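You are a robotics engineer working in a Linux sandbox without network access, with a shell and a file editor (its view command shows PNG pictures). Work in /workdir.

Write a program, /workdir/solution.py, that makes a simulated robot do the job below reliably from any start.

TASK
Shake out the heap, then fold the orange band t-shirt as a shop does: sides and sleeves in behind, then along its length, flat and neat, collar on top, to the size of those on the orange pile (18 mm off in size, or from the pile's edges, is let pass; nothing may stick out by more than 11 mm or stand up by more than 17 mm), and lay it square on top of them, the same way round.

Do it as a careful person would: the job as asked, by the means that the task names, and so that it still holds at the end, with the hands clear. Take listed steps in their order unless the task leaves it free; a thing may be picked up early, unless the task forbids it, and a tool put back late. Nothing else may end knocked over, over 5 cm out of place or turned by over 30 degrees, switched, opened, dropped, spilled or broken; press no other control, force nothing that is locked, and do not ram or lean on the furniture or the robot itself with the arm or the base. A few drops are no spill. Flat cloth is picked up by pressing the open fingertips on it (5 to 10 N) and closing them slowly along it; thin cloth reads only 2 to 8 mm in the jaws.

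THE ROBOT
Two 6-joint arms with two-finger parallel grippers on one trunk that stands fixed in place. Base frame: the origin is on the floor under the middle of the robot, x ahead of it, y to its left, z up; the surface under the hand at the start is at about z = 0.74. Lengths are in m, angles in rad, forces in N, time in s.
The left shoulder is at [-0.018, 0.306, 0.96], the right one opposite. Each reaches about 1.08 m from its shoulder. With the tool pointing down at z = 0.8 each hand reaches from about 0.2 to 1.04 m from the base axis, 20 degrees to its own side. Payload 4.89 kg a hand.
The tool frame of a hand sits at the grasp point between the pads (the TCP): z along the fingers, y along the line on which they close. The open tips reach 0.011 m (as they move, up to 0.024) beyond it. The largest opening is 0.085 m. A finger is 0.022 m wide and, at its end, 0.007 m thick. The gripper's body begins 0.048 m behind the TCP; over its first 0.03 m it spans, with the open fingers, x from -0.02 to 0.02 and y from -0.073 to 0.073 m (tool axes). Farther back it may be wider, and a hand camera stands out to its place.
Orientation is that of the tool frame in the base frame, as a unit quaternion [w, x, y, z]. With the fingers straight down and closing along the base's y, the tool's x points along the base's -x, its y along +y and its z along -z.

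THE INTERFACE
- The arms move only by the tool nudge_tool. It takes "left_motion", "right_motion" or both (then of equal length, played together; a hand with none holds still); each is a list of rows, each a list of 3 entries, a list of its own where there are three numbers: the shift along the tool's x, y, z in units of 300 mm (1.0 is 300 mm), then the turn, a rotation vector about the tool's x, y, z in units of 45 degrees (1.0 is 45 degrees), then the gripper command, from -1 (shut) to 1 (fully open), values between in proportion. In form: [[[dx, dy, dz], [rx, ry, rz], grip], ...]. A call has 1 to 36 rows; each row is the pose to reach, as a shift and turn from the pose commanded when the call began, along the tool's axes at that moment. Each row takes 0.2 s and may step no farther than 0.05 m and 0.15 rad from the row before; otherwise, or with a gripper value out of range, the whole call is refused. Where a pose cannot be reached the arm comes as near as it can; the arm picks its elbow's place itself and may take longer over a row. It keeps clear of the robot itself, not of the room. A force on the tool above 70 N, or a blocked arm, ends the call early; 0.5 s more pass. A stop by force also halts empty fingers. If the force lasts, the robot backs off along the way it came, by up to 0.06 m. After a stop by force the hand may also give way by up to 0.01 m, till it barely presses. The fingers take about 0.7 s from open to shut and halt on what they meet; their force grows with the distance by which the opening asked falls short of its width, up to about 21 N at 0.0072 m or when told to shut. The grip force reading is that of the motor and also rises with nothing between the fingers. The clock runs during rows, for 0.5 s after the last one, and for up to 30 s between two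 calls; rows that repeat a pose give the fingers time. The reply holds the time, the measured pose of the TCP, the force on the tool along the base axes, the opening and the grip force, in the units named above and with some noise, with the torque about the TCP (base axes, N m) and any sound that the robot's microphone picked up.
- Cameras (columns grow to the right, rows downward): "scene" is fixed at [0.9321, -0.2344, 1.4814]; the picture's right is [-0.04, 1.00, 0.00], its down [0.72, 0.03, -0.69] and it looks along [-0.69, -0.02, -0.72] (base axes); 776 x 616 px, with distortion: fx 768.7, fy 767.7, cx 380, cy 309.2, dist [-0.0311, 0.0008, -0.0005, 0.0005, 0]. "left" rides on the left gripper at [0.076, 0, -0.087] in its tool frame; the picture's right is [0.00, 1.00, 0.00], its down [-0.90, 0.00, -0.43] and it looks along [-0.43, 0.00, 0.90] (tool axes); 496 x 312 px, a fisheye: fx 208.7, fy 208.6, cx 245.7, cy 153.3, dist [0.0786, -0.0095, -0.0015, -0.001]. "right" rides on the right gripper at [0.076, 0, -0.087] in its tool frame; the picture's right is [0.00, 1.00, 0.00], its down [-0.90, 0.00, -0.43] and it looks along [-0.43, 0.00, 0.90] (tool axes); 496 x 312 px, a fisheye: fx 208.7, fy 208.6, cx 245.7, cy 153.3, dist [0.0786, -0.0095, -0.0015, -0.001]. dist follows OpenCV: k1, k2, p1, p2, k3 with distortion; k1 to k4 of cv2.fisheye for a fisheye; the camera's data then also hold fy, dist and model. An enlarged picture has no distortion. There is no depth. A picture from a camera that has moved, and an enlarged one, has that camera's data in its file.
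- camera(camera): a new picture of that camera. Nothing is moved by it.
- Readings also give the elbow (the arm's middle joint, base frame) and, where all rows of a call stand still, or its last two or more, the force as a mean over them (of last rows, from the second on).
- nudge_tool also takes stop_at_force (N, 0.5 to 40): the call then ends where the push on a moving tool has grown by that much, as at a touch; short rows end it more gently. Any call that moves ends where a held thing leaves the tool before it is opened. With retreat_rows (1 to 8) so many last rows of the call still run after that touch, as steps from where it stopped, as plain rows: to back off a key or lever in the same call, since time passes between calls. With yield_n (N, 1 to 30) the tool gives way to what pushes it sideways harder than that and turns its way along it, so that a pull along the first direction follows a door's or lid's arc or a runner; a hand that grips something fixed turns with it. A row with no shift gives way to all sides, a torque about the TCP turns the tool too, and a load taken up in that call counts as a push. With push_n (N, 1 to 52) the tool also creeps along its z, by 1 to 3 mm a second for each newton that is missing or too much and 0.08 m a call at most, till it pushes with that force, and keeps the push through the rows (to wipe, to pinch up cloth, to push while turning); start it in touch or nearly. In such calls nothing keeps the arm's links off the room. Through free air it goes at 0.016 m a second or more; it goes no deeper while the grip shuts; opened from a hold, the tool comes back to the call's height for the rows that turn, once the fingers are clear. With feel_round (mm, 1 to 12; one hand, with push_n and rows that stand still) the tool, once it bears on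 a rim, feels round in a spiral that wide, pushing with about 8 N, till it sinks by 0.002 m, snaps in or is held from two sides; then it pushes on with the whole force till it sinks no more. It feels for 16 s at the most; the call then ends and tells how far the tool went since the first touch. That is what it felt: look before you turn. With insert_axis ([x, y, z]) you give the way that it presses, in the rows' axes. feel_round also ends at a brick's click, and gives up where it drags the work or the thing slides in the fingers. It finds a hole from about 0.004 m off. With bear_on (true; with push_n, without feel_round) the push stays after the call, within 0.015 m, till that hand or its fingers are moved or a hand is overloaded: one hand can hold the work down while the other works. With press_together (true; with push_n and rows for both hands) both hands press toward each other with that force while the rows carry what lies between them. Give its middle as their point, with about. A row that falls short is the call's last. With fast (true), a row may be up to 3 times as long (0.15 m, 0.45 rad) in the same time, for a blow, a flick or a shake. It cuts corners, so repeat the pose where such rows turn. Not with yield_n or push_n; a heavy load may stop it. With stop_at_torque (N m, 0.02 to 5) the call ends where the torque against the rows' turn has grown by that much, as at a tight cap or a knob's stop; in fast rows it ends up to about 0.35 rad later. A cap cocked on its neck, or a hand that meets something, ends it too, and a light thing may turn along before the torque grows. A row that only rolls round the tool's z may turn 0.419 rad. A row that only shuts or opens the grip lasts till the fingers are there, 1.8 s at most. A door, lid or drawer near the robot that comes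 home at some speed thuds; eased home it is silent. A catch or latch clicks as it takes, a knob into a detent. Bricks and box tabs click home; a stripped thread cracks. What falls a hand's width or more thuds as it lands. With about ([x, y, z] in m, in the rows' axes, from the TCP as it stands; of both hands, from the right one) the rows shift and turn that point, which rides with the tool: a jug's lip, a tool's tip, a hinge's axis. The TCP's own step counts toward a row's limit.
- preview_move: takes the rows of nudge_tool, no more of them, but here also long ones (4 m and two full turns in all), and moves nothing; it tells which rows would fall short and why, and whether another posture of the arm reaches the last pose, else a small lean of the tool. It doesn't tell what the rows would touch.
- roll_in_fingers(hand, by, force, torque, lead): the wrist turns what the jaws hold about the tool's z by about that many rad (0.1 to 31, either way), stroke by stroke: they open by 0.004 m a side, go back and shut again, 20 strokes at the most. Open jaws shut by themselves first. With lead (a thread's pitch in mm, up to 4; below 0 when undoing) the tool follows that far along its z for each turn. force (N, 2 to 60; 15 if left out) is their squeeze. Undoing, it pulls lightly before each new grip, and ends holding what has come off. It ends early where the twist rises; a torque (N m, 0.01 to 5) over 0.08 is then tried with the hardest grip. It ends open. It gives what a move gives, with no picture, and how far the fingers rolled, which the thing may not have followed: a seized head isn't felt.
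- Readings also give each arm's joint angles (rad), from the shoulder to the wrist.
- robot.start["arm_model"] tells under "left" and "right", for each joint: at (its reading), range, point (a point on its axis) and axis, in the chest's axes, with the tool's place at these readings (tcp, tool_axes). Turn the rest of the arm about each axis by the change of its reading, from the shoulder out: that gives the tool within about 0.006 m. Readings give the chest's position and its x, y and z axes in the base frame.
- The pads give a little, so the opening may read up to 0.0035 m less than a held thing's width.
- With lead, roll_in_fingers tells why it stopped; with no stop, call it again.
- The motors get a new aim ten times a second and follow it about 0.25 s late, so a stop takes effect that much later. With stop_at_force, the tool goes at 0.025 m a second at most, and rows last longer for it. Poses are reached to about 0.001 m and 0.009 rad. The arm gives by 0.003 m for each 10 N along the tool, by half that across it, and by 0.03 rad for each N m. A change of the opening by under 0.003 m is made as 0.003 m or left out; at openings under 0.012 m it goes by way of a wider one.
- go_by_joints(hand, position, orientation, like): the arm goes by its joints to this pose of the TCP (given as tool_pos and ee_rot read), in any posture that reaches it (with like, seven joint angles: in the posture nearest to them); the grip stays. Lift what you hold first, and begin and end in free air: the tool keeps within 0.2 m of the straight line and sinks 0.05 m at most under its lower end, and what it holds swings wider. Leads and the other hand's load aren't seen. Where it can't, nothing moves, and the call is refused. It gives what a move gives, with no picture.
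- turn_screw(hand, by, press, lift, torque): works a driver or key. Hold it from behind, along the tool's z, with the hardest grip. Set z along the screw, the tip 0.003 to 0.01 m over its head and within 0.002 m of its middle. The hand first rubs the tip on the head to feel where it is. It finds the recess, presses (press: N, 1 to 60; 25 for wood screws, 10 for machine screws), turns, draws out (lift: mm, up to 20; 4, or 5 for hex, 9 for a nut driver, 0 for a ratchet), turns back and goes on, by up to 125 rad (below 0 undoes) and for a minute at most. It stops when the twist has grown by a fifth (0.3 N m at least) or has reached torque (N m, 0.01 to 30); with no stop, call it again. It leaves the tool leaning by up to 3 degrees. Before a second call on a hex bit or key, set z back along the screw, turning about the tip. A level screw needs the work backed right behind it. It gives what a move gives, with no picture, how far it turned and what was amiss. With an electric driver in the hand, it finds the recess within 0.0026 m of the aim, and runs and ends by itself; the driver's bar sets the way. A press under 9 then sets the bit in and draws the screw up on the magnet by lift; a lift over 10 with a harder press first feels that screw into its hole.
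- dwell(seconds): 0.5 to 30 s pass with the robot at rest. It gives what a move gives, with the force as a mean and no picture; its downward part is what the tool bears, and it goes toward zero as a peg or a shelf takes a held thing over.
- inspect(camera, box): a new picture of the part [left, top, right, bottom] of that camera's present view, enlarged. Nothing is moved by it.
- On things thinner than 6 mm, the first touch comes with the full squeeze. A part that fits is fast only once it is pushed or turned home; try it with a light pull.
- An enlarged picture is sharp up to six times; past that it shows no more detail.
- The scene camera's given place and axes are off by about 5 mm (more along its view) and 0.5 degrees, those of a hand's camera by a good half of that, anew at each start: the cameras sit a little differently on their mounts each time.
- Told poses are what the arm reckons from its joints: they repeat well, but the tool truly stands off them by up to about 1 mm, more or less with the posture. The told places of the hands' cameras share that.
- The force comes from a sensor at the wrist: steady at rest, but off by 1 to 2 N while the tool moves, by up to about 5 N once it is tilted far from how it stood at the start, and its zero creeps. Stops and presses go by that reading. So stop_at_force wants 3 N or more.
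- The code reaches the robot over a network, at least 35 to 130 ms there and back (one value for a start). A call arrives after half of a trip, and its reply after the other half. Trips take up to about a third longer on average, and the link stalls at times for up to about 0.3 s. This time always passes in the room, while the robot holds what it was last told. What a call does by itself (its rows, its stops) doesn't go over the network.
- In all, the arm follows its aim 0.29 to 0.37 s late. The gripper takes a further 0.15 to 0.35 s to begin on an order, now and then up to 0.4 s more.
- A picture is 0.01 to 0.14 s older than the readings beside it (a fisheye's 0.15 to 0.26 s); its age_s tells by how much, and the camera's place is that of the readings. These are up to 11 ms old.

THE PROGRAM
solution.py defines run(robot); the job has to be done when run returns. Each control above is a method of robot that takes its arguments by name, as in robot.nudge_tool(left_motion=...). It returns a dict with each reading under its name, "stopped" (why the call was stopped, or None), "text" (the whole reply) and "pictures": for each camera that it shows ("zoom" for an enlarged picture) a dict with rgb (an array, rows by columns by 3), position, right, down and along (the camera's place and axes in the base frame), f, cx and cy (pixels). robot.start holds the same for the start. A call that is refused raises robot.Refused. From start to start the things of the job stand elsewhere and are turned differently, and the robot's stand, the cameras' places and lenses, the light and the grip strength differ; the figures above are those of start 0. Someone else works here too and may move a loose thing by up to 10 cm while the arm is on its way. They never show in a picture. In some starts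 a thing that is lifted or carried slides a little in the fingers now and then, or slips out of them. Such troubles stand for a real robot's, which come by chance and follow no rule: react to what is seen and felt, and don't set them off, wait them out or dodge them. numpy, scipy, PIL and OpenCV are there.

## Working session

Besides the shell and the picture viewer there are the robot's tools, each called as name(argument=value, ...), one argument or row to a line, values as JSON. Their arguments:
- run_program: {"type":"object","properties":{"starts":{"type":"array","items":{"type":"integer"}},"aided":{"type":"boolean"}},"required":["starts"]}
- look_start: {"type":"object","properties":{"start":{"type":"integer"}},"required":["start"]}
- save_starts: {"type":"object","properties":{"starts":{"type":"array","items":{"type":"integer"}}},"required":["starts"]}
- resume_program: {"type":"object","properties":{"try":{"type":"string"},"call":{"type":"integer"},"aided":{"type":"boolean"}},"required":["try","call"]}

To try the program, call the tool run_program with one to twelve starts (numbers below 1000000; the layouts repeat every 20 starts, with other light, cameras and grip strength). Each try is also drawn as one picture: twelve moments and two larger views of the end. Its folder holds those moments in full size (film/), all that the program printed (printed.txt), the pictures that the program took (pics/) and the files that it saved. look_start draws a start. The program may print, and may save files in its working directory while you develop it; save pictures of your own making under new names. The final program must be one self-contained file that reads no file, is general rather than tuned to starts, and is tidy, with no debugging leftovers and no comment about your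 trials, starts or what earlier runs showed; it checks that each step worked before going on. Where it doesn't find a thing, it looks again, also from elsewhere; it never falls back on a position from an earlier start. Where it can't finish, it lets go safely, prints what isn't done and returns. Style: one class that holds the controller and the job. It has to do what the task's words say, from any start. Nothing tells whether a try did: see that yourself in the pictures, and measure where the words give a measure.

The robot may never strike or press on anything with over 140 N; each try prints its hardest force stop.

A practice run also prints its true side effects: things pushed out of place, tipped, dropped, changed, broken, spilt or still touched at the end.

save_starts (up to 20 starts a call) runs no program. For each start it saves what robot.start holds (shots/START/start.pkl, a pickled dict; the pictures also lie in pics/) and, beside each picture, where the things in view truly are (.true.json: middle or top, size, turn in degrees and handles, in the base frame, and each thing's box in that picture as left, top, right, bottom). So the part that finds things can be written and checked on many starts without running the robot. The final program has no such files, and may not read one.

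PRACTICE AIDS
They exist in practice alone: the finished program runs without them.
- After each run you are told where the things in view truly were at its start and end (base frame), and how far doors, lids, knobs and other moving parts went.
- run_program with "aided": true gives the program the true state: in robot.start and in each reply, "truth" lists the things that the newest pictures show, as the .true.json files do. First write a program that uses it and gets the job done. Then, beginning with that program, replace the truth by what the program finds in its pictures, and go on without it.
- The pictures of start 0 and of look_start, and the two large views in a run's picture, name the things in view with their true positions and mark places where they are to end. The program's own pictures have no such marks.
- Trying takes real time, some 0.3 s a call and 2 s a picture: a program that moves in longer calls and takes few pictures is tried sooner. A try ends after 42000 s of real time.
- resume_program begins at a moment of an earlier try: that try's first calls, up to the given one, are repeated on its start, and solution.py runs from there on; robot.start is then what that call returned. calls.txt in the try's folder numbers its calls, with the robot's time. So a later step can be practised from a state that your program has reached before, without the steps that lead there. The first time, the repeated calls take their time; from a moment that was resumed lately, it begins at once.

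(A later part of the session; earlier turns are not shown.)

View /workdir/dev/o.png

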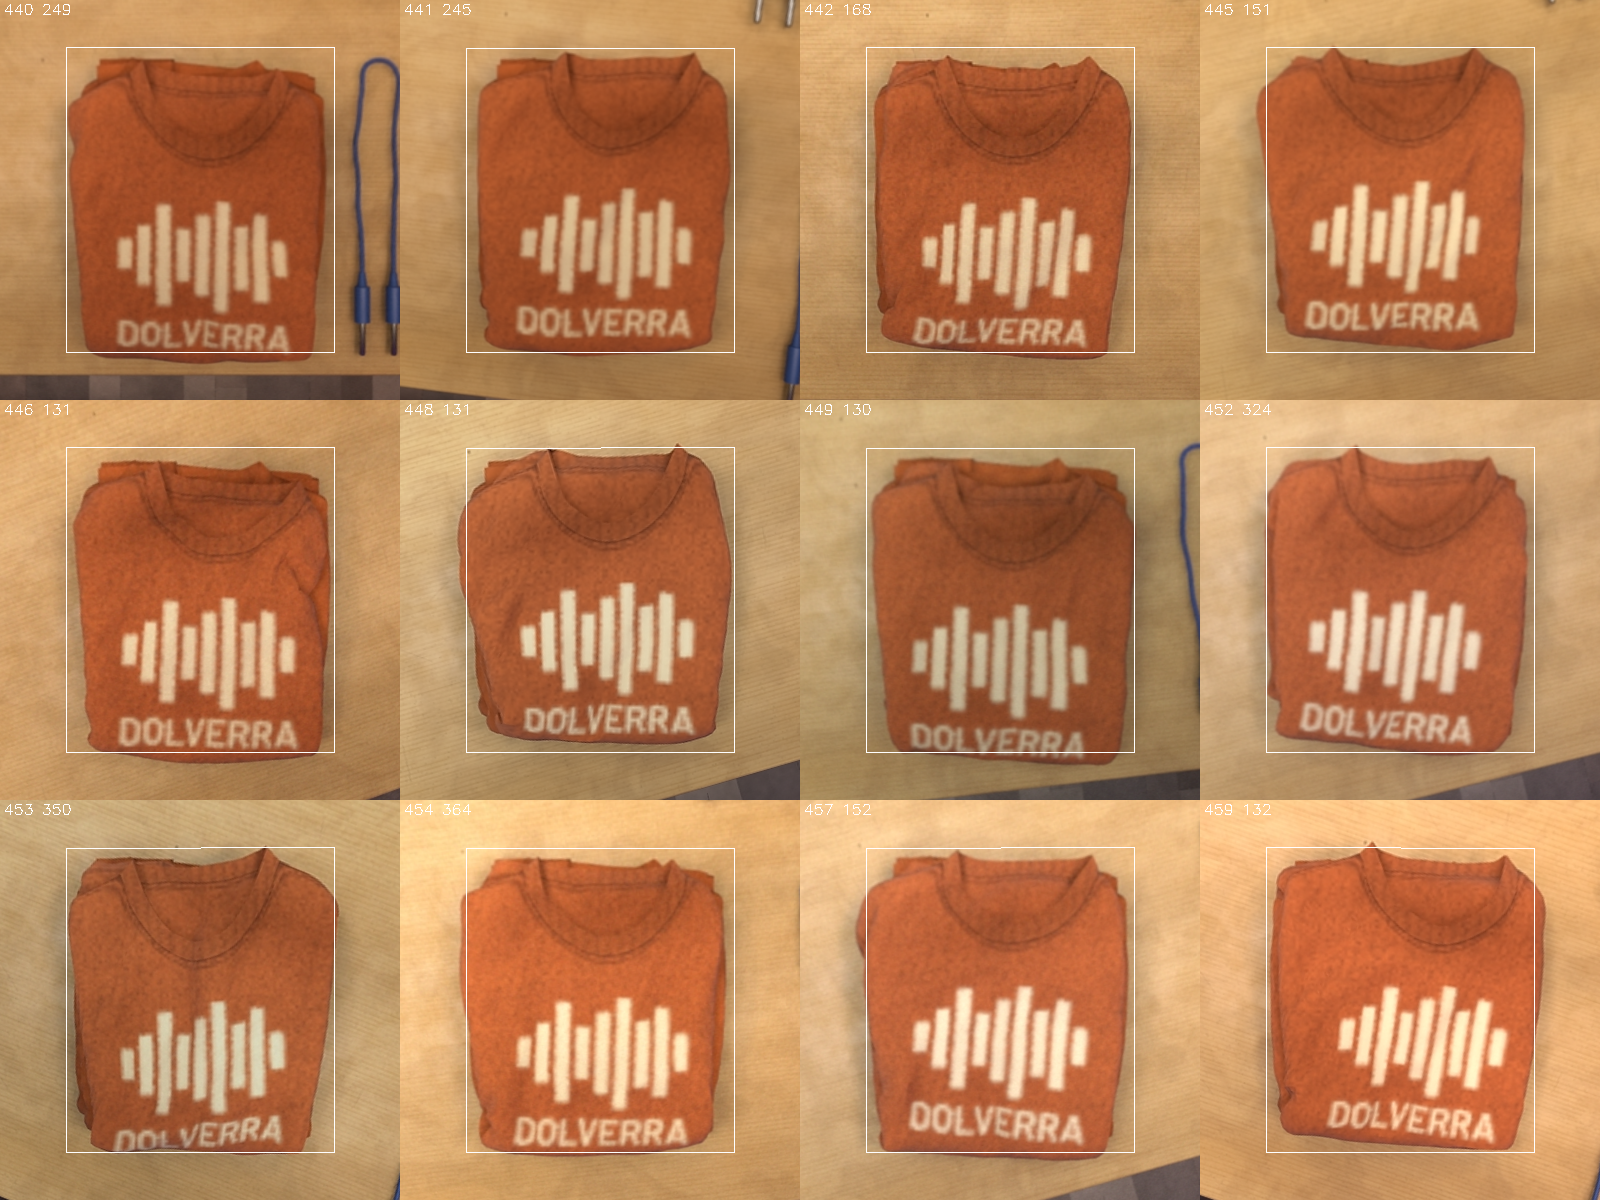

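View /workdir/runs/019_start449/film.png

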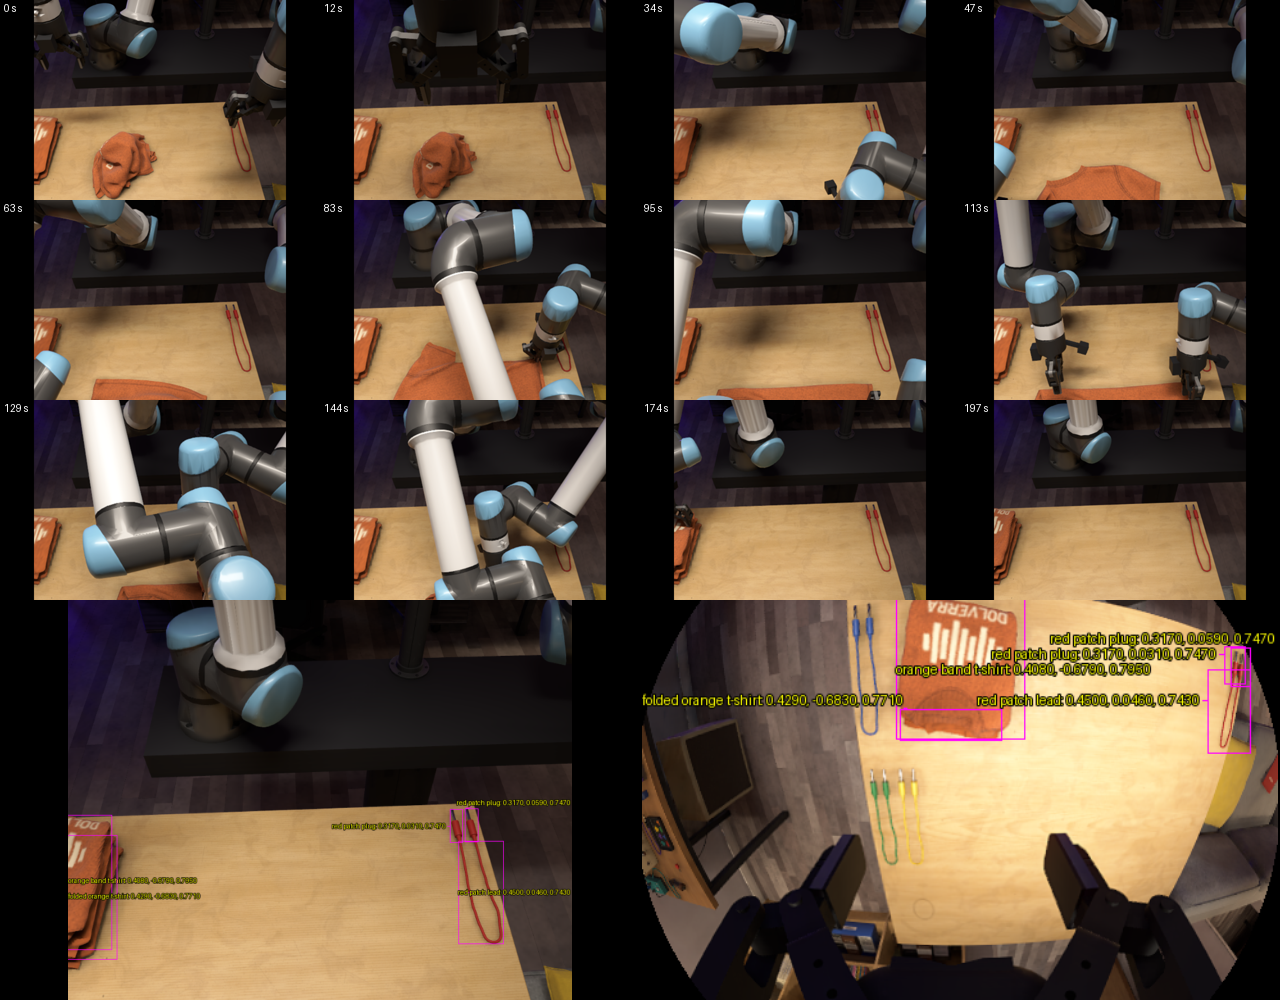

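```bash
cd /workdir && ls runs/019_start449 runs/019_start449/film && sed -n 1,330p solution.py
```

```text
runs/019_start449:
calls.txt
film
film.png
pics
printed.txt
solution.py

runs/019_start449/film:
00_0s.png
01_12s.png
02_34s.png
03_47s.png
04_63s.png
05_83s.png
06_95s.png
07_113s.png
08_129s.png
09_144s.png
10_174s.png
11_197s.png
"""Shakes out a heaped t-shirt, folds it as a shop does and lays it on the pile of folded ones.

Lengths are in m and angles in degrees. Heights count from the table top. On the shirt, v runs from
the middle of the hem to the collar and u across, to the left of v.
"""
import contextlib
import re
import time
from collections import namedtuple

import cv2
import numpy as np
from scipy.spatial import cKDTree
from scipy.spatial.distance import cdist
from scipy.spatial.transform import Rotation

# The robot
SIGN = {"left": 1, "right": -1}
SHOULDER = {hand: np.array([0.06, 0.42 * sign, 0.96]) for hand, sign in SIGN.items()}
UPPER_ARM, FOREARM = 0.425, 0.392
LEAST_STRETCH, MOST_STRETCH = 0.17, 0.812
LEFT_REACH = 1.08  # of the fingertips on the pile, without meeting the right shoulder
WIDE_OPEN = 0.085
CAMERA_PLACE = np.array([0.076, 0.0, -0.087])
CAMERA_AXES = np.array([[0.0, 1.0, 0.0], [-0.903, 0.0, -0.43], [-0.43, 0.0, 0.903]])
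QUICK, BRISK, STEADY, GENTLE = 0.12, 0.09, 0.06, 0.03  # travel in one row
ATTEMPTS = 3
LAST_NEW_START, TIME_ALLOWED = 24000, 35000  # seconds

# An arm counts as a string of balls along its links: their shares in each joint, and their radii
BALLS = np.vstack([np.linspace(np.eye(9)[link], np.eye(9)[link + 1], count + 1)[1:]
                   for link, count in enumerate((2, 9, 3, 9, 2, 2, 4, 1))])
BALL_RADII = BALLS @ (0.065, 0.097, 0.123, 0.07, 0.05, 0.064, 0.051, 0.04, 0.02)

# The table, and the map that pictures are redrawn to
TABLE = 0.74
PILE_TOP = 0.041
MAP_CORNER = np.array([0.2, -1.0])
MAP_CELL = 0.002
MAP_SIZE = (600, 500)
VIEWPOINTS = ((0.66, -0.26), (0.52, -0.15), (0.8, -0.5), (0.5, -0.5))

# The shirt
HEM_CORNER = np.array([0.172, 0.0])
HALF_SHIRT = np.array([HEM_CORNER, (0.175, 0.278), (0.212, 0.264), (0.269, 0.355),
                       (0.15, 0.436), (0.056, 0.48), (0.03, 0.463)])
SHIRT = np.vstack([HALF_SHIRT, HALF_SHIRT[::-1] * (-1, 1)])
LOWER_BODY = np.array([(0.174, 0.23), HEM_CORNER, HEM_CORNER * (-1, 1), (-0.174, 0.23)])
FLAT_ENOUGH = np.array([0.022, 0.057, 0.025])  # see flaws()
CHEST = np.array([(0.09, -0.108), (0.09, 0.06), (0.055, 0.092)])  # half of the folded shirt's top

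# Folding and stacking. A grip on the end of a strip is (skew, inset from the side, depth, lean).
# The side folds taper to keep the hem hidden. The side that will hang lower goes under the other.
SIDE_FOLDS = {-1: np.array([(-0.085, 0.0), (-0.097, 0.48)]), 1: np.array([(0.08, 0.0), (0.0975, 0.48)])}
HEM_GRIPS = {"left": (90, 0.03, 0.03, 0), "right": (90, 0.03, 0.03, 8)}
FOLD_GRIPS = {"left": (62, 0.038, 0.035, 27), "right": (90, 0.034, 0.032, 8)}
PULL = 0.14         # toward the left hand, before the strip is folded
FOLD_ROLL = 0.017   # the fold rolls this far toward the hem when the shirt is turned over
FOLDED_SIZE = (0.199, 0.249)  # on the table; turned over onto the pile it gets wider and shorter
SAG = 0.3           # the share of a slant that the hanging shirt gives back
ROUNDED_EDGES = (0.004, 0.01)  # the pile looks this much smaller than it is
OFF_PILE, STICKS_OUT, STANDS_UP = 0.018, 0.011, 0.017

Pose = namedtuple("Pose", "place axes gap")
Frame = namedtuple("Frame", "origin heading")
Patch = namedtuple("Patch", "points rim printed")
Tip = namedtuple("Tip", "place outward")
Grab = namedtuple("Grab", "anchor outward yaw lean gap step")


class Setback(Exception):
    """A step went wrong in such a way that the shirt has to be shaken out anew."""


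class Missed(Setback):
    """A pinch came up empty; the shirt still lies as it did."""


# ---------------------------------------------------------------- geometry

def length(vector):
    return np.linalg.norm(vector, axis=-1)


def unit(vector):
    return np.asarray(vector, float) / (length(vector) + 1e-12)


def direction(heading):
    return np.array([np.cos(np.radians(heading)), np.sin(np.radians(heading))])


def heading_of(vector):
    return np.degrees(np.arctan2(vector[1], vector[0]))


def nearest_angle(angle, to, period=360):
    return (angle - to + period / 2) % period - period / 2 + to


def frame_axes(frame):
    return np.array([direction(frame.heading + 90), direction(frame.heading)])


def to_world(frame, points):
    return frame.origin + np.asarray(points) @ frame_axes(frame)


def to_local(frame, points):
    return (points - frame.origin) @ frame_axes(frame).T


def along_line(corners, step=0.008):
    return np.vstack([np.linspace(a, b, max(1, int(length(b - a) / step)), endpoint=False)
                      for a, b in zip(corners, corners[1:])])


def half_width(side, v):
    """Of the shirt with this side folded in; a fold bulges a little."""
    return np.interp(v, SIDE_FOLDS[side][:, 1], side * SIDE_FOLDS[side][:, 0]) + 0.003


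def outline(folded=()):
    """Points round the flat shirt, with the given sides folded in."""
    points = along_line(np.vstack([SHIRT, SHIRT[:1]]))
    for side in folded:
        points[:, 0] = side * np.minimum(side * points[:, 0], half_width(side, points[:, 1]))
    return points


def fit(model, rim, frame, scales=(0.02, 0.012, 0.008, 0.005, 0.005), rounds=4):
    """Slides and turns the model's points onto the rim. Gives their frame and how far each is off."""
    tree = cKDTree(rim)
    for scale in np.repeat(scales, rounds):
        points = to_world(frame, model)
        off, nearest = tree.query(points)
        weights = 1 / (1 + (off / scale) ** 2)
        middle = np.average(points, 0, weights)
        arm, pull = points - middle, rim[nearest] - points
        turn = weights @ (arm[:, 0] * pull[:, 1] - arm[:, 1] * pull[:, 0]) / (weights @ length(arm) ** 2)
        swing = turn * np.array([-1, 1]) * (frame.origin - middle)[::-1]
        frame = Frame(frame.origin + swing + np.average(pull, 0, weights), frame.heading + np.degrees(turn))
    return frame, tree.query(to_world(frame, model))[0]


def fit_box(rim, heading):
    """The frame in the middle of a folded shirt, turned to its straight sides, and its width and length."""
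    frame = Frame(rim.mean(0), heading)
    for _ in range(4):
        local = to_local(frame, rim)
        low, high = np.percentile(local, (4, 96), axis=0)
        local -= (low + high) / 2
        sides = local[np.abs(local[:, 1]) < 0.36 * (high - low)[1]]
        slope = np.mean([np.polyfit(*sides[sides[:, 0] * side > 0].T[::-1], 1)[0] for side in (1, -1)])
        frame = Frame(to_world(frame, (low + high) / 2), frame.heading + np.degrees(np.arctan(slope)))
    return frame, high - low


# ---------------------------------------------------------------- hand poses

def swing_to(hand, place):
    """The heading of the arm's plane with its wrist over this place."""
    way = np.subtract(place[:2], SHOULDER[hand][:2])
    return heading_of(way) + SIGN[hand] * np.degrees(np.arcsin(min(1, 0.134 / length(way))))


def arm_joints(hand, pose):
    """The bends of the arm from the shoulder to the wrist, then the gripper's body and its camera."""
    shoulder, fingers = SHOULDER[hand], pose.axes[:, 2]
    wrist = pose.place - 0.242 * fingers
    ahead = np.append(direction(swing_to(hand, wrist)), 0)
    aside = np.array([-ahead[1], ahead[0], 0])
    knuckle = wrist - 0.1 * unit(np.cross(fingers, aside))
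    end = knuckle - aside * ((knuckle - shoulder) @ aside)
    span = np.clip(length(end - shoulder), 0.05, MOST_STRETCH)
    rise = (np.arctan2(end[2] - shoulder[2], (end - shoulder) @ ahead)
            + np.arccos((span ** 2 + UPPER_ARM ** 2 - FOREARM ** 2) / (2 * UPPER_ARM * span)))
    elbow = shoulder + UPPER_ARM * (np.cos(rise) * ahead + (0, 0, np.sin(rise)))
    inward = -0.138 * SIGN[hand] * aside
    return np.array([shoulder, shoulder + inward, elbow + inward, elbow, end, knuckle, wrist,
                     pose.place - 0.07 * fingers, pose.place + pose.axes @ CAMERA_PLACE])


def stretch(hand, pose):
    joints = arm_joints(hand, pose)
    return length(joints[4] - joints[0])


def clearance(poses):
    left, right = (BALLS @ arm_joints(hand, poses[hand]) for hand in SIGN)
    return np.min(cdist(left, right) - BALL_RADII - BALL_RADII[:, None])


def tip_offset(axes, gap):
    """From the TCP to the point between the fingertips, taken at the level of their lowest corner."""
    beyond = 0.024 - 0.057 + np.sqrt(0.057 ** 2 - (gap / 2 - 0.005) ** 2)
    return beyond * axes[:, 2] - (0, 0, (gap / 2 + 0.007) * abs(axes[2, 1]) + 0.011 * abs(axes[2, 0]))


def fingertips(pose):
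    """Spot and height of the fingertips."""
    tip = pose.place + tip_offset(pose.axes, pose.gap)
    return tip[:2], tip[2] - TABLE


def leaned(lean):
    return cv2.Rodrigues(np.radians((lean[1], -lean[0], 0.0)))[0]


def yawed(yaw):
    return Rotation.from_euler("z", yaw, degrees=True).as_matrix()


def pose_at(hand, spot, height, axes, gap):
    """Fingertips over the spot, the tool swung outward from these axes as far as reach needs."""
    farthest = unit((*unit(np.subtract(spot, SHOULDER[hand][:2])), -0.37))
    pivot, tried = unit(np.cross(axes[:, 2], farthest)), []
    for more in np.arange(0, np.arccos(min(1, axes[:, 2] @ farthest)) + 0.01, 0.035):
        turned = cv2.Rodrigues(more * pivot)[0] @ axes
        pose = Pose(np.array([*spot, TABLE + height]) - tip_offset(turned, gap), turned, gap)
        tried.append((stretch(hand, pose), more, pose))
        if tried[-1][0] < MOST_STRETCH:
            break
    return min(tried)[2]


def kept_apart(poses):
    """The poses of both hands, one of them swung about its fingertips to let the other arm pass.

    Where the arms cross, the nearer hand lies down; side by side, the left one turns its wrist forward.
    """
    beyond = fingertips(poses["left"])[0][0] - fingertips(poses["right"])[0][0]
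    hand = "right" if beyond > 0.1 else "left"
    (spot, height), (_, axes, gap) = fingertips(poses[hand]), poses[hand]
    flattest = min(np.cos(np.radians(np.interp(height, (0.01, 0.08, 0.2), (40, 60, 78)))), -axes[2, 2] - 0.001)
    options = [(clearance(poses), 0, poses)]
    for more in range(3, 80, 3):
        turned = (leaned((0, -SIGN[hand] * more)) if abs(beyond) > 0.1 else yawed(-more)) @ axes
        if options[-1][0] > 0 or -turned[2, 2] < flattest:
            break
        option = {**poses, hand: pose_at(hand, spot, height, turned, gap)}
        if stretch(hand, option[hand]) > MOST_STRETCH:
            break
        options.append((clearance(option), more, option))
    return max(options)[2]


def hand_pose(hand, spot, height, yaw, lean=(0, 0), gap=0.0):
    """Fingers down but for `lean`, the level direction and angle that they point aside by."""
    return pose_at(hand, spot, height, leaned(lean) @ yawed(yaw) * (-1, 1, -1), gap)


def turn_between(start, end):
    return Rotation.from_matrix(start.axes.T @ end.axes).as_rotvec()


def blend(start, end, part):
    turn = Rotation.from_rotvec(part * turn_between(start, end)).as_matrix()
    return Pose(start.place + part * (end.place - start.place), start.axes @ turn,
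                start.gap + part * (end.gap - start.gap))


def steps_between(start, end, pace):
    """Evenly spaced poses of both hands, up to and with the last."""
    count = int(np.ceil(max(max(length(end[hand].place - start[hand].place) / pace,
                                length(turn_between(start[hand], end[hand])) / min(0.38, 0.08 + 4 * pace), 1)
                            for hand in SIGN)))
    return [{hand: blend(start[hand], end[hand], (i + 1) / count) for hand in SIGN} for i in range(count)]


def row(start, pose):
    return [((pose.place - start.place) @ start.axes / 0.3).tolist(),
            (turn_between(start, pose) / (np.pi / 4)).tolist(),
            float(np.clip(2 * pose.gap / WIDE_OPEN - 1, -1, 1))]


def grab_at(hand, edge, outward, bite, lean=(0, 0), step=0.0, turn=0):
    """A pinch of so much of this edge. The hand's yaw leaves room for the turn that is to follow.

    One finger presses on the cloth at the anchor, `step` higher than the other on a thick fold.
    """
    yaw = nearest_angle(heading_of(outward) - 90, swing_to(hand, edge) - np.clip(turn / 2, -78, 78), 180)
    return Grab(edge - bite * outward, outward, yaw, np.array(lean, float), bite + 0.016, step)


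def pinch_pose(hand, grab, height, shut=0.0):
    gap = grab.gap * (1 - shut)
    inward = max(5, np.degrees(np.arctan(grab.step / (gap + 0.014))))
    spot = grab.anchor + (gap / 2 + 0.004 * shut) * grab.outward
    return hand_pose(hand, spot, height, grab.yaw, grab.lean - inward * grab.outward, gap)


def held_pose(hand, grab, spot, height, turn, lean):
    """The hand with the cloth of this grab turned by the matrix `turn` from how it lay.

    The fingers point in from the edge as nearly in the cloth's plane as this much lean allows.
    """
    axes = turn @ leaned(-90 * grab.outward) @ yawed(grab.yaw) * (-1, 1, -1)
    excess = max(0, np.degrees(np.arccos(np.clip(-axes[2, 2], -1, 1))) - lean)
    raised = leaned(-excess * unit(axes[:2, 2])) @ turn @ leaned(-90 * grab.outward)
    return pose_at(hand, spot, height, raised @ leaned(grab.lean) @ yawed(grab.yaw) * (-1, 1, -1), 0.0)


def page_turn(grabs, held, line, outward, heights, leans, parts, allowance):
    """Stages that carry the held places in an arc back over the fold line; the parts run from 0 to 1."""
    for part in parts:
        turn = leaned(np.interp(part, (0, 0.3, 0.6, 1), (0, 75, 105, 180)) * outward)
        poses = {}
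        for hand, grab in grabs.items():
            start = (held[hand] - line) @ outward
            radius = start - allowance * part
            spot = held[hand] + (radius * np.cos(np.pi * part) - start) * outward
            height = 0.004 + (heights[hand] - 0.004) * part + 0.8 * radius * np.sin(np.pi * part) if part else 0.015
            poses[hand] = held_pose(hand, grab, spot, height, turn, np.interp(part, (0, 0.5, 1), leans[hand]))
        yield STEADY if part else GENTLE, poses


def in_the_way(clutter, grab):
    """Whether the fingers would sweep over any of these places."""
    u, v = to_local(Frame(grab.anchor, heading_of(grab.outward)), clutter).T
    return np.sum((np.abs(u) < 0.017) & (v > -0.012) & (v < grab.gap + 0.013)) > 2


def plan_grabs(tips, clutter, turn=0, way=None):
    """Pinches of these tips, closing along `way` or as nearly so as there is room for; or None."""
    options = sorted(((swivel, slant) for swivel in range(-90, 91, 15) for slant in range(-32, 33, 8)),
                     key=lambda option: abs(option[0]) + 2 * abs(option[1]))
    grabs, poses = {}, {}
    for hand in sorted(tips, key=lambda hand: -tips[hand].place[0]):
        place, outward = tips[hand]
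```

```bash
cd /workdir && sed -n 330,800p solution.py
```

```text
        place, outward = tips[hand]
        for swivel, slant in options:
            heading = heading_of(outward if way is None else way) + swivel
            closing = direction(heading)
            if closing @ outward < -0.01:
                continue
            grabs[hand] = grab_at(hand, place - 0.022 * outward + 0.02 * closing, closing, 0.028,
                                  slant * direction(heading + 90), turn=turn)
            pose = poses[hand] = pinch_pose(hand, grabs[hand], 0.0)
            if (0.03 < -pose.axes[:2, 2] @ closing < 0.16 and pose.axes[2, 2] < -0.82
                    and LEAST_STRETCH < stretch(hand, pose) and not in_the_way(clutter, grabs[hand])
                    and (len(poses) < 2 or clearance(poses) > 0)):
                break
        else:
            return None
    return grabs


# ---------------------------------------------------------------- pictures

def top_view(picture, height):
    """The picture redrawn as a map of the level plane at this height."""
    lens = np.array([[picture["f"], 0, picture["cx"]], [0, picture["f"], picture["cy"]], [0, 0, 1]])
    axes = np.array([picture["right"], picture["down"], picture["along"]])
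    corner = np.array([*MAP_CORNER, TABLE + height]) - picture["position"]
    plane = np.column_stack([(0, MAP_CELL, 0), (MAP_CELL, 0, 0), corner])
    return cv2.warpPerspective(picture["rgb"], lens @ axes @ plane, MAP_SIZE,
                               flags=cv2.INTER_LINEAR | cv2.WARP_INVERSE_MAP)


def disk(radius):
    return cv2.getStructuringElement(cv2.MORPH_ELLIPSE, (2 * round(radius / MAP_CELL) + 1,) * 2)


def filled(points):
    """Map mask of the convex hull of these places."""
    cells = np.round((points - MAP_CORNER) / MAP_CELL).astype(np.int32)[:, ::-1].copy()
    return cv2.fillConvexPoly(np.zeros(MAP_SIZE[::-1], np.uint8), cv2.convexHull(cells), 1)


def places(mask):
    return MAP_CORNER + MAP_CELL * np.argwhere(mask)


def area(patch):
    return len(patch.points) * MAP_CELL ** 2


def enclosing(patch):
    """Middle and radius of the smallest circle round a patch."""
    return cv2.minEnclosingCircle(patch.rim.astype(np.float32))


def colours(image):
    """Brightness, greenness and blueness of a map as against the wood's, and the mask of the table."""
    red, green, blue = cv2.split(cv2.GaussianBlur(image.astype(np.float32), (0, 0), 0.7) + 1)
    green, blue = np.log(green / red), np.log(blue / red)
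    wood = (red > 70) & (green > -0.48) & (green < -0.1) & (blue < -0.25)
    if wood.sum() < 500:
        return red, green, blue, np.zeros_like(wood)
    light, green, blue = red / np.median(red[wood]), green - np.median(green[wood]), blue - np.median(blue[wood])
    wood = (light > 0.3) & (np.abs(green) < 0.12) & (np.abs(blue) < 0.25)
    bright = wood | (is_orange(green, blue) & (light > 0.4))
    _, labels, stats, _ = cv2.connectedComponentsWithStats(
        cv2.morphologyEx(bright.astype(np.uint8), cv2.MORPH_OPEN, disk(0.006)))
    if len(stats) > 1:
        wood &= labels == 1 + np.argmax(stats[1:, cv2.CC_STAT_AREA])
    return light, green, blue, filled(places(wood)) > 0 if wood.any() else wood


def is_orange(green, blue):
    return (green < -0.21) & (green > -0.8) & (blue < -0.12)


def cloth_patches(image, hidden=0):
    """The orange patches on the table, with their print filled in; the largest first."""
    light, green, blue, table = colours(image)
    orange = is_orange(green, blue) & (light > 0.12) & table & (hidden == 0)
    pale = (blue > 0.05) & (green > -0.1)
    inked = (green < -0.1) | (pale & (blue > 0.15) & (light > 0.92))
    near = cv2.dilate(cv2.morphologyEx(orange.astype(np.uint8), cv2.MORPH_OPEN, disk(0.008)), disk(0.024))
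    mask = cv2.morphologyEx(orange * near, cv2.MORPH_CLOSE, disk(0.008))
    mask |= inked * cv2.morphologyEx(mask, cv2.MORPH_CLOSE, disk(0.03))
    mask = cv2.morphologyEx(cv2.morphologyEx(mask, cv2.MORPH_CLOSE, disk(0.008)), cv2.MORPH_OPEN, disk(0.004))
    patches = []
    for contour in cv2.findContours(mask, cv2.RETR_EXTERNAL, cv2.CHAIN_APPROX_NONE)[0]:
        if cv2.contourArea(contour) * MAP_CELL ** 2 > 0.01:
            inside = cv2.drawContours(np.zeros_like(mask), [contour], 0, 1, cv2.FILLED) > 0
            patches.append(Patch(places(inside), MAP_CORNER + MAP_CELL * contour[:, 0, ::-1], places(inside & pale)))
    return sorted(patches, key=area, reverse=True)


def other_things(image, shirt, known):
    """Map mask of what else lies on the table. What the picture doesn't show stays as known."""
    _, green, blue, table = colours(image)
    shown = cv2.erode(table.astype(np.uint8), disk(0.008)) > cv2.dilate(filled(shirt.rim), disk(0.03))
    return np.where(shown, (np.abs(green) > 0.17) | (np.abs(blue) > 0.35), known)


def grain(picture):
    grey = np.log(picture["rgb"].sum(2, dtype=np.float32) + 30)
    fine = cv2.GaussianBlur(grey, (0, 0), 1.3) - cv2.GaussianBlur(grey, (0, 0), 5)
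    return {**picture, "rgb": fine / np.sqrt(cv2.GaussianBlur(fine ** 2, (0, 0), 5) + 1e-5)}


def relief(pictures, inside):
    """The middle height of the places in this mask on the pile, and how far each stands above it.

    A place has the height at which the cloth's grain in the two pictures matches best.
    """
    first, second = map(grain, pictures)
    heights = PILE_TOP + np.arange(-0.004, 0.07, 0.0015)
    match = np.array([cv2.GaussianBlur(top_view(first, height) * top_view(second, height), (0, 0), 3)[inside]
                      for height in heights])
    found, rise = heights[match.argmax(0)], np.zeros(inside.shape, np.float32)
    rise[inside] = np.where(match.max(0) > 0.3, found - np.median(found), 0)
    return np.median(found), cv2.morphologyEx(rise, cv2.MORPH_OPEN, disk(0.006))[inside]


def corners_of(patch, radius=0.04):
    """The tips of a patch, the sharpest first."""
    hull = cv2.convexHull(patch.rim.astype(np.float32))
    rim = np.array([place for place in patch.rim if cv2.pointPolygonTest(hull, tuple(place), True) < 0.004])
    tree = cKDTree(patch.points[::3])
    around = tree.query_ball_point(rim, radius)
    share = np.array([len(near) for near in around]) * 3 * MAP_CELL ** 2 / (np.pi * radius ** 2)
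    tips = []
    for i in np.argsort(share):
        if (share[i] < 0.4 or not tips) and all(length(rim[i] - place) > 0.05 for place, _ in tips):
            tips.append(Tip(rim[i], unit(rim[i] - tree.data[around[i]].mean(0))))
    return tips


def loose_end(patch):
    """The tab that pokes out most clearly between two notches of the rim; likely a cuff or a corner."""
    before, after = patch.rim - np.roll(patch.rim, 7, 0), np.roll(patch.rim, -7, 0) - patch.rim
    bend = np.arctan2(before[:, 0] * after[:, 1] - before[:, 1] * after[:, 0], np.sum(before * after, 1))
    bend *= np.sign(bend.sum())
    notches = [np.max([-np.roll(bend, side * cells) for cells in range(20)], 0) for side in (1, -1)]
    place = patch.rim[np.argmax(np.minimum(bend, 2 * np.minimum(*notches)))]
    return Tip(place, unit(place - patch.points[length(patch.points - place) < 0.04].mean(0)))


def nearest_tips(tips, marks, within):
    """The tips at these two places, or None."""
    found = [min(tips, key=lambda tip: length(tip.place - mark)) for mark in marks]
    return found if all(length(tip.place - mark) < within for tip, mark in zip(found, marks)) else None


def draped_shirt(patch, held):
    """A shirt laid down from two hands lies folded along the line between them.

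    Finds the line on the shirt that gives this patch, and so where the points of SHIRT lie; or None.
    """
    middle = np.mean(held, 0)
    frame = Frame(middle, nearest_angle(heading_of(held[0] - held[1]) + 90,
                                        heading_of(patch.points.mean(0) - middle), 180))
    u, v = to_local(frame, patch.rim).T
    low, high = u[v < 0.05].min(initial=0), u[v < 0.05].max(initial=0)
    frame = frame._replace(origin=to_world(frame, ((low + high) / 2, 0)))

    def drawn(*shapes):
        mask = np.zeros((100, 140), np.uint8)
        for shape in shapes:
            cv2.fillPoly(mask, [np.round((shape + (0.35, 0)) / 0.005).astype(np.int32)], 1)
        return mask

    seen, best, found = drawn(to_local(frame, patch.rim)), 0.84, None
    ring = along_line(np.vstack([SHIRT, SHIRT[:1]]), 0.02)
    for a in ring[ring[:, 0] >= 0]:
        for b in ring[np.abs(length(ring - a) - max(0.2, high - low - 0.025)) < 0.05]:
            shape = to_local(Frame((a + b) / 2, heading_of(a - b) - 90), SHIRT) * ((high - low) / length(a - b), 0.92)
            mask = drawn(shape, shape * (1, -1))
            overlap = np.sum(mask & seen) / np.sum(mask | seen)
            if overlap > best:
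                best, found = overlap, to_world(frame, np.column_stack([shape[:, 0], np.abs(shape[:, 1])]))
    return found


def find_hem(patch):
    """The shirt's frame if its hem and lower sides lie open, else None. Wrinkles may narrow it a little."""
    best, frame = 0.68, None
    for heading in range(0, 360, 15):
        axes = frame_axes(Frame(0, heading))
        u, v = axes @ patch.points[::10].T
        hem = np.percentile(v, 1)
        start = Frame((np.median(u[v < hem + 0.2]), hem) @ axes, heading)
        for narrowed in (1, 0.93):
            model = along_line(LOWER_BODY * (narrowed, 1), 0.012)
            found, off = fit(model, patch.rim, start, rounds=2)
            sides = [np.mean(off[(model[:, 0] * side > 0) & (model[:, 1] > 0)] < 0.01) for side in (1, -1)]
            share = np.mean(off < 0.01) * narrowed
            u, v = to_local(found, patch.rim).T
            if share > best and min(sides) > 0.35 and v.min() > -0.025 and np.abs(u[v < 0.1]).max(initial=0) < 0.205:
                best, frame = share, fit(model, patch.rim, found)[0]
    return frame


def extent(patch, frame, outward, across):
    """How far the patch goes toward `outward` ((u, v), along an axis) at this place on the other axis."""
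    local = to_local(frame, patch.rim)
    off = np.abs(local @ np.abs(outward[::-1]) - across)
    return np.max(local[off < off.min() + 0.008] @ outward)


def sleeve_tip(patch, frame, side):
    local = to_local(frame, patch.rim) * (side, 1)
    reach = np.where(local[:, 1] > 0.22, local[:, 0] + 0.2 * local[:, 1], -1)
    return patch.rim[reach > reach.max() - 0.002].mean(0)


def sleeve_sag(patch, frame, side):
    """The move of its tip that draws a sleeve out flat where it has swung toward the hem."""
    neck = np.array([0.056, extent(patch, frame, (0, 1), 0) + 0.01])
    rim, tip = (to_local(frame, points) * (side, 1) - neck for points in (patch.rim, sleeve_tip(patch, frame, side)))
    shoulder = max(heading_of(point) for point in rim[(np.abs(length(rim) - 0.16) < 0.004) & (rim[:, 0] > 0)])
    swing = np.clip(min(-30 - heading_of(tip), 2 * (-29 - shoulder)), 0, 15)
    return (length(tip) * direction(heading_of(tip) + swing) - tip) * (side, 1) @ frame_axes(frame)


def overhang(patch, frame, size):
    """How far the patch passes this box: to the left, to the right, at the collar and at the fold."""
    local = to_local(frame, patch.rim)
    return np.column_stack([local.max(0), -local.min(0)]).ravel() - np.repeat(size, 2) / 2


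def flaws(patch, frame):
    """How far the patch is from the flat shirt: at the body and neck, at the sleeves, and sticking out."""
    model, local = outline(), to_local(frame, patch.rim)
    off = cKDTree(local).query(model)[0]
    body = (model[:, 1] < 0.2) | (np.abs(model[:, 0]) < 0.11)
    beyond = max((-cv2.pointPolygonTest(SHIRT.astype(np.float32), (u, v), True)
                  for u, v in local[::3] if v > 0.33 or v < 0.15), default=1.0)
    return np.array([off[body].max(), off[~body].max(), beyond])


def face_up(patch, frame):
    u, v = to_local(frame, patch.printed).T
    return np.sum((np.abs(u) < 0.1) & (v > 0.2) & (v < 0.29)) * MAP_CELL ** 2 > 0.0002


class ShirtFolder:
    """Drives the two arms and does the job."""

    def __init__(self, robot):
        self.robot = robot
        self.troubles = Setback, robot.Refused
        self.reading = robot.start
        self.aim = {hand: self.measured(hand, WIDE_OPEN) for hand in SIGN}
        self.began = time.time()
        self.camera_shift = np.zeros(3)
        self.twist = {}           # each hand's yaw, counted from the line between the two
        self.last_held = []       # where the hands last let go
        self.pile = self.pile_rim = self.pile_size = None
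        self.shirt = self.frame = None
        self.clutter = np.zeros(MAP_SIZE[::-1], bool)
        self.carried = False      # whether the shirt has been over the pile
        self.misses = 0           # pinches that came up empty in the present step

    # ------------------------------------------------------------ moving

    def measured(self, hand, gap):
        w, x, y, z = self.reading[hand + "_ee_rot"]
        return Pose(np.array(self.reading[hand + "_tool_pos"], float),
                    Rotation.from_quat([x, y, z, w]).as_matrix(), gap)

    def tip(self, hand):
        return fingertips(self.aim[hand])

    def holds(self, hand):
        return self.aim[hand].gap < 0.01 and self.reading[hand + "_grip_width"] > 0.0006

    def path(self, stages):
        """The rows for stages of (pace, {hand: pose}); a hand that a stage leaves out stays."""
        rows = [dict(self.aim)]
        for pace, poses in stages:
            for step in steps_between(rows[-1], kept_apart({**rows[-1], **poses}), pace):
                rows += steps_between(rows[-1], kept_apart(step), min(0.145, 2 * pace))
        return rows[1:]

    def motions(self, rows):
        return {hand + "_motion": [row(self.aim[hand], poses[hand]) for poses in rows] for hand in SIGN}

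    def move(self, *stages, stop_at_force=None):
        """Goes through the stages. A stop that wasn't asked for is a setback."""
        rows = self.path(stages)
        options = {"stop_at_force": stop_at_force} if stop_at_force else {"fast": True}
        while rows:
            part = rows[:36]
            self.reading = self.robot.nudge_tool(**self.motions(part), **options)
            arrived = [self.note_arrival(hand, pose) for hand, pose in part[-1].items()]
            eased = re.search(r"row (\d+).*left the tool", self.reading["stopped"] or "")
            if all(arrived):
                rows = rows[36:]
            elif stop_at_force:
                return
            else:
                # Cloth that only settles in the fingers also stops a call.
                done = min(int(eased[1]), len(part)) if eased else 0
                if not done or not all(self.holds(hand) for hand, pose in part[done - 1].items() if pose.gap == 0):
                    raise Setback(self.reading["stopped"] or "a hand could not go all the way")
                rows = self.path([(STEADY, part[done - 1])]) + rows[done:]

    def note_arrival(self, hand, goal):
        """Keeps track of the pose that the robot was last told; tells whether the hand got to its goal."""
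        actual = self.measured(hand, goal.gap)
        loaded = length(self.reading[hand + "_wrist_force"]) > 3
        if (self.reading["stopped"] or length(actual.place - goal.place) > 0.015
                or length(turn_between(goal, actual)) > 0.1):
            width = self.reading[hand + "_grip_width"]
            self.aim[hand] = actual._replace(gap=width if width > 0.018 else 0.0)
            return False
        self.aim[hand] = goal if loaded else blend(goal, actual, 0.4)
        return True

    def pair(self, middle, height, heading, span, inward=(0, 0), ahead=(0, 0)):
        """Both hands, shut, on a level line that runs from the right one to the left one.

        Their fingers lean toward each other by `inward` and square to the line by `ahead`, each (left, right).
        """
        line, poses = direction(heading), {}
        for (hand, sign), toward, square in zip(SIGN.items(), inward, ahead):
            spot = middle + sign * span / 2 * line
            swing, roll = swing_to(hand, spot), 162 - 45 * height
            yaw = np.clip(heading + self.twist[hand], swing - roll, swing + roll)
            poses[hand] = hand_pose(hand, spot, height, yaw, square * direction(heading - 90) - sign * toward * line)
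        return poses

    def approach(self, grabs, floor=0.0):
        return [(pace, {hand: pinch_pose(hand, grab, floor + height) for hand, grab in grabs.items()})
                for pace, height in ((QUICK, 0.08), (STEADY, 0.02), (0.02, 0.001))]

    def can_pinch(self, grabs):
        return bool(grabs) and "would fall short" not in self.robot.preview_move(
            **self.motions(self.path(self.approach(grabs))[:36]))["text"]

    def pinch(self, grabs, floor=0.0, least=0.0):
        """One finger presses on the cloth, the other sweeps its edge up against it. Gives the places held."""
        deeper = 0.005 * self.misses
        grabs = {hand: grab._replace(anchor=grab.anchor - deeper * grab.outward, gap=grab.gap + deeper)
                 for hand, grab in grabs.items()}
        try:
            self.move(*self.approach(grabs, floor))
            level = {}
            for hand in grabs:
                force = self.reading[hand + "_wrist_force"][2]
                level[hand] = floor + 0.001 + np.clip((force - 7) / 3300, -0.003, 0.01) - 0.001 * (force < 2)
            # The jaws answer later than the arm, so their order runs one row ahead.
            self.move(*[(STEADY, {hand: pinch_pose(hand, grab, level[hand] + 0.00022 * i, min(i / 4, 1))._replace(
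                gap=max(0, grab.gap * (3 - i) / 4)) for hand, grab in grabs.items()}) for i in range(7)])
        except Setback as setback:
            raise Missed(str(setback)) from setback
        for hand in grabs:
            width = self.reading[hand + "_grip_width"]
            if not self.holds(hand) or width <= least:
                raise Missed(f"the {hand} hand pinched only {1000 * width:.1f} mm of cloth")
        return {hand: self.tip(hand)[0] for hand in grabs}

    def pinch_pair(self, grabs):
        """Pinches with both hands. Gives the middle, heading and length of the line between them."""
        held = self.pinch(grabs)
        line = held["left"] - held["right"]
        heading = nearest_angle(heading_of(line), 90)
        self.twist = {hand: grab.yaw - heading for hand, grab in grabs.items()}
        return (held["left"] + held["right"]) / 2, heading, length(line)

    def let_go(self, onward=None, sweep=0.0, gap=0.045):
        """Opens the shut hands toward the cloth's free edge, strokes that edge down and rises."""
        hands = [hand for hand in onward or SIGN if self.aim[hand].gap < 0.01]
        self.last_held = [self.tip(hand)[0] for hand in hands]

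        def poses(shift, rise, opened):
            result = {}
            for hand in hands:
                (spot, height), axes = self.tip(hand), self.aim[hand].axes
                spot = spot + shift * (onward[hand] if onward else 0)
                result[hand] = pose_at(hand, spot, height + rise, axes, opened * gap)._replace(gap=gap)
            return result

        if hands:
            self.move(*[(STEADY, poses(part * gap / 2, 0.0005 * i, part))
                        for i, part in enumerate((0, 0.3, 0.7, 1), 1)],
                      (0.015, poses(gap / 2 + sweep, 0.003, 1)), (GENTLE, poses(gap / 2 + sweep, 0.03, 1)))

    def hover(self, spot, height=0.53, yaw=0):
        """Brings the right hand's camera over the table and the left hand out of its view."""
        goal = {"left": hand_pose("left", (0.5, 0.2), 0.26, -40, gap=WIDE_OPEN),
                "right": hand_pose("right", spot, height, yaw, gap=WIDE_OPEN)}
        rise = {}
        for hand, pose in self.aim.items():
            here, level = self.tip(hand)
            if level < 0.12:
                here = here + 0.04 * unit(goal[hand].place[:2] - here)
                rise[hand] = pose_at(hand, here, level + 0.07, pose.axes, pose.gap)
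        self.move(*[(QUICK, poses) for poses in (rise, goal) if poses])

    # ------------------------------------------------------------ looking

    def picture(self, middle, radius, height):
        """An enlarged picture round this spot."""
        pose = self.measured("right", 0)
        sight = np.array([*middle, TABLE + height]) - pose.place - pose.axes @ CAMERA_PLACE
        x, y, z = CAMERA_AXES @ (sight @ pose.axes)
        column, line = (246, 154) + 215 * np.arctan2(np.hypot(x, y), z) * unit((x, y))
        half = np.clip(215 * np.arctan(radius / length(sight)), 40, 190)
        column, line = np.clip(column, half, 495 - half), np.clip(line, 12, 299)
        tall = min(half, line, 311 - line)
        box = [int(value) for value in (column - half, line - tall, column + half, line + tall)]
        picture = self.robot.inspect(camera="right", box=box)["pictures"]["zoom"]
        return {**picture, "position": picture["position"] + pose.axes @ self.camera_shift}

    def map_of(self, middle, radius, height):
        return top_view(self.picture(middle, radius, height), height)

    def look_down(self, spot, height, yaw=0, hidden=0):
        """The cloth right under the camera, seen without slant."""
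        self.hover(spot + CAMERA_PLACE[0] * direction(yaw), 0.45, yaw)
        self.reading = self.robot.dwell(seconds=0.5)
        patches = cloth_patches(self.map_of(spot, 0.24, height), hidden)
        return min(patches, key=lambda patch: length(patch.points.mean(0) - spot), default=None)

    def take_as_pile(self, patch):
        """Notes the pile's place if this patch is a printed rectangle; the print lies at the folded end."""
        if patch is None or len(patch.printed) < 200:
            return False
        _, sides, angle = cv2.minAreaRect(patch.rim.astype(np.float32))
        if area(patch) < 0.86 * sides[0] * sides[1] or not 0.185 < min(sides) <= max(sides) < 0.29:
            return False
        to_collar = heading_of(patch.points.mean(0) - patch.printed.mean(0))
        self.pile, self.pile_size = fit_box(patch.rim, nearest_angle(angle, to_collar, 90))
        self.pile_rim = patch.rim
        return True

    def find_pile(self):
        """Measures the pile from straight above, searching the table if it isn't where it was."""
        hidden = cv2.dilate(filled(self.shirt.rim), disk(0.012)) if self.shirt else 0
        if self.pile and self.take_as_pile(self.look_down(self.pile.origin, 0.03, hidden=hidden)):
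            return
        for spot in ((0.52, -0.55),) + VIEWPOINTS:
            self.hover(spot)
            if any(self.take_as_pile(patch) for patch in cloth_patches(self.map_of(spot, 0.42, 0.03), hidden)):
                self.take_as_pile(self.look_down(self.pile.origin, 0.03, hidden=hidden))
                return
        raise Setback("the pile was not found")

    def align_camera(self):
        """Seen with the hand turned half round, the pile is off by twice the camera's error."""
        before = self.pile, self.pile_size, self.pile_rim
        self.hover(self.pile.origin, 0.45, -90)
        if self.take_as_pile(self.look_down(self.pile.origin, 0.03, -180)):
            error = (self.pile.origin - before[0].origin) / 2
            if length(error) < 0.015:
                self.camera_shift += (-error[0], error[1], 0)
                before = Frame(before[0].origin + error, before[0].heading), before[1], before[2] + error
        self.pile, self.pile_size, self.pile_rim = before
        self.hover(self.pile.origin, 0.5, -90)

    def look_for_shirt(self, height):
        """The shirt as it lies beside the pile, or None."""
        for spot in VIEWPOINTS:
            self.hover(spot)
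            behind = self.pile_rim + 0.13 * (self.pile_rim - spot + CAMERA_PLACE[:2])
            hidden = cv2.dilate(filled(np.vstack([self.pile_rim, behind])), disk(0.018))
            image = self.map_of(np.subtract(spot, (0.04, 0)), 0.44, height)
            patches = cloth_patches(image, hidden)
            if patches:
                middle, radius = enclosing(patches[0])
                closer = cloth_patches(self.map_of(middle, radius + 0.07, height), hidden)
                shirt = closer[0] if closer and area(closer[0]) > 0.9 * area(patches[0]) else patches[0]
                self.clutter = other_things(image, shirt, self.clutter)
                return shirt
```

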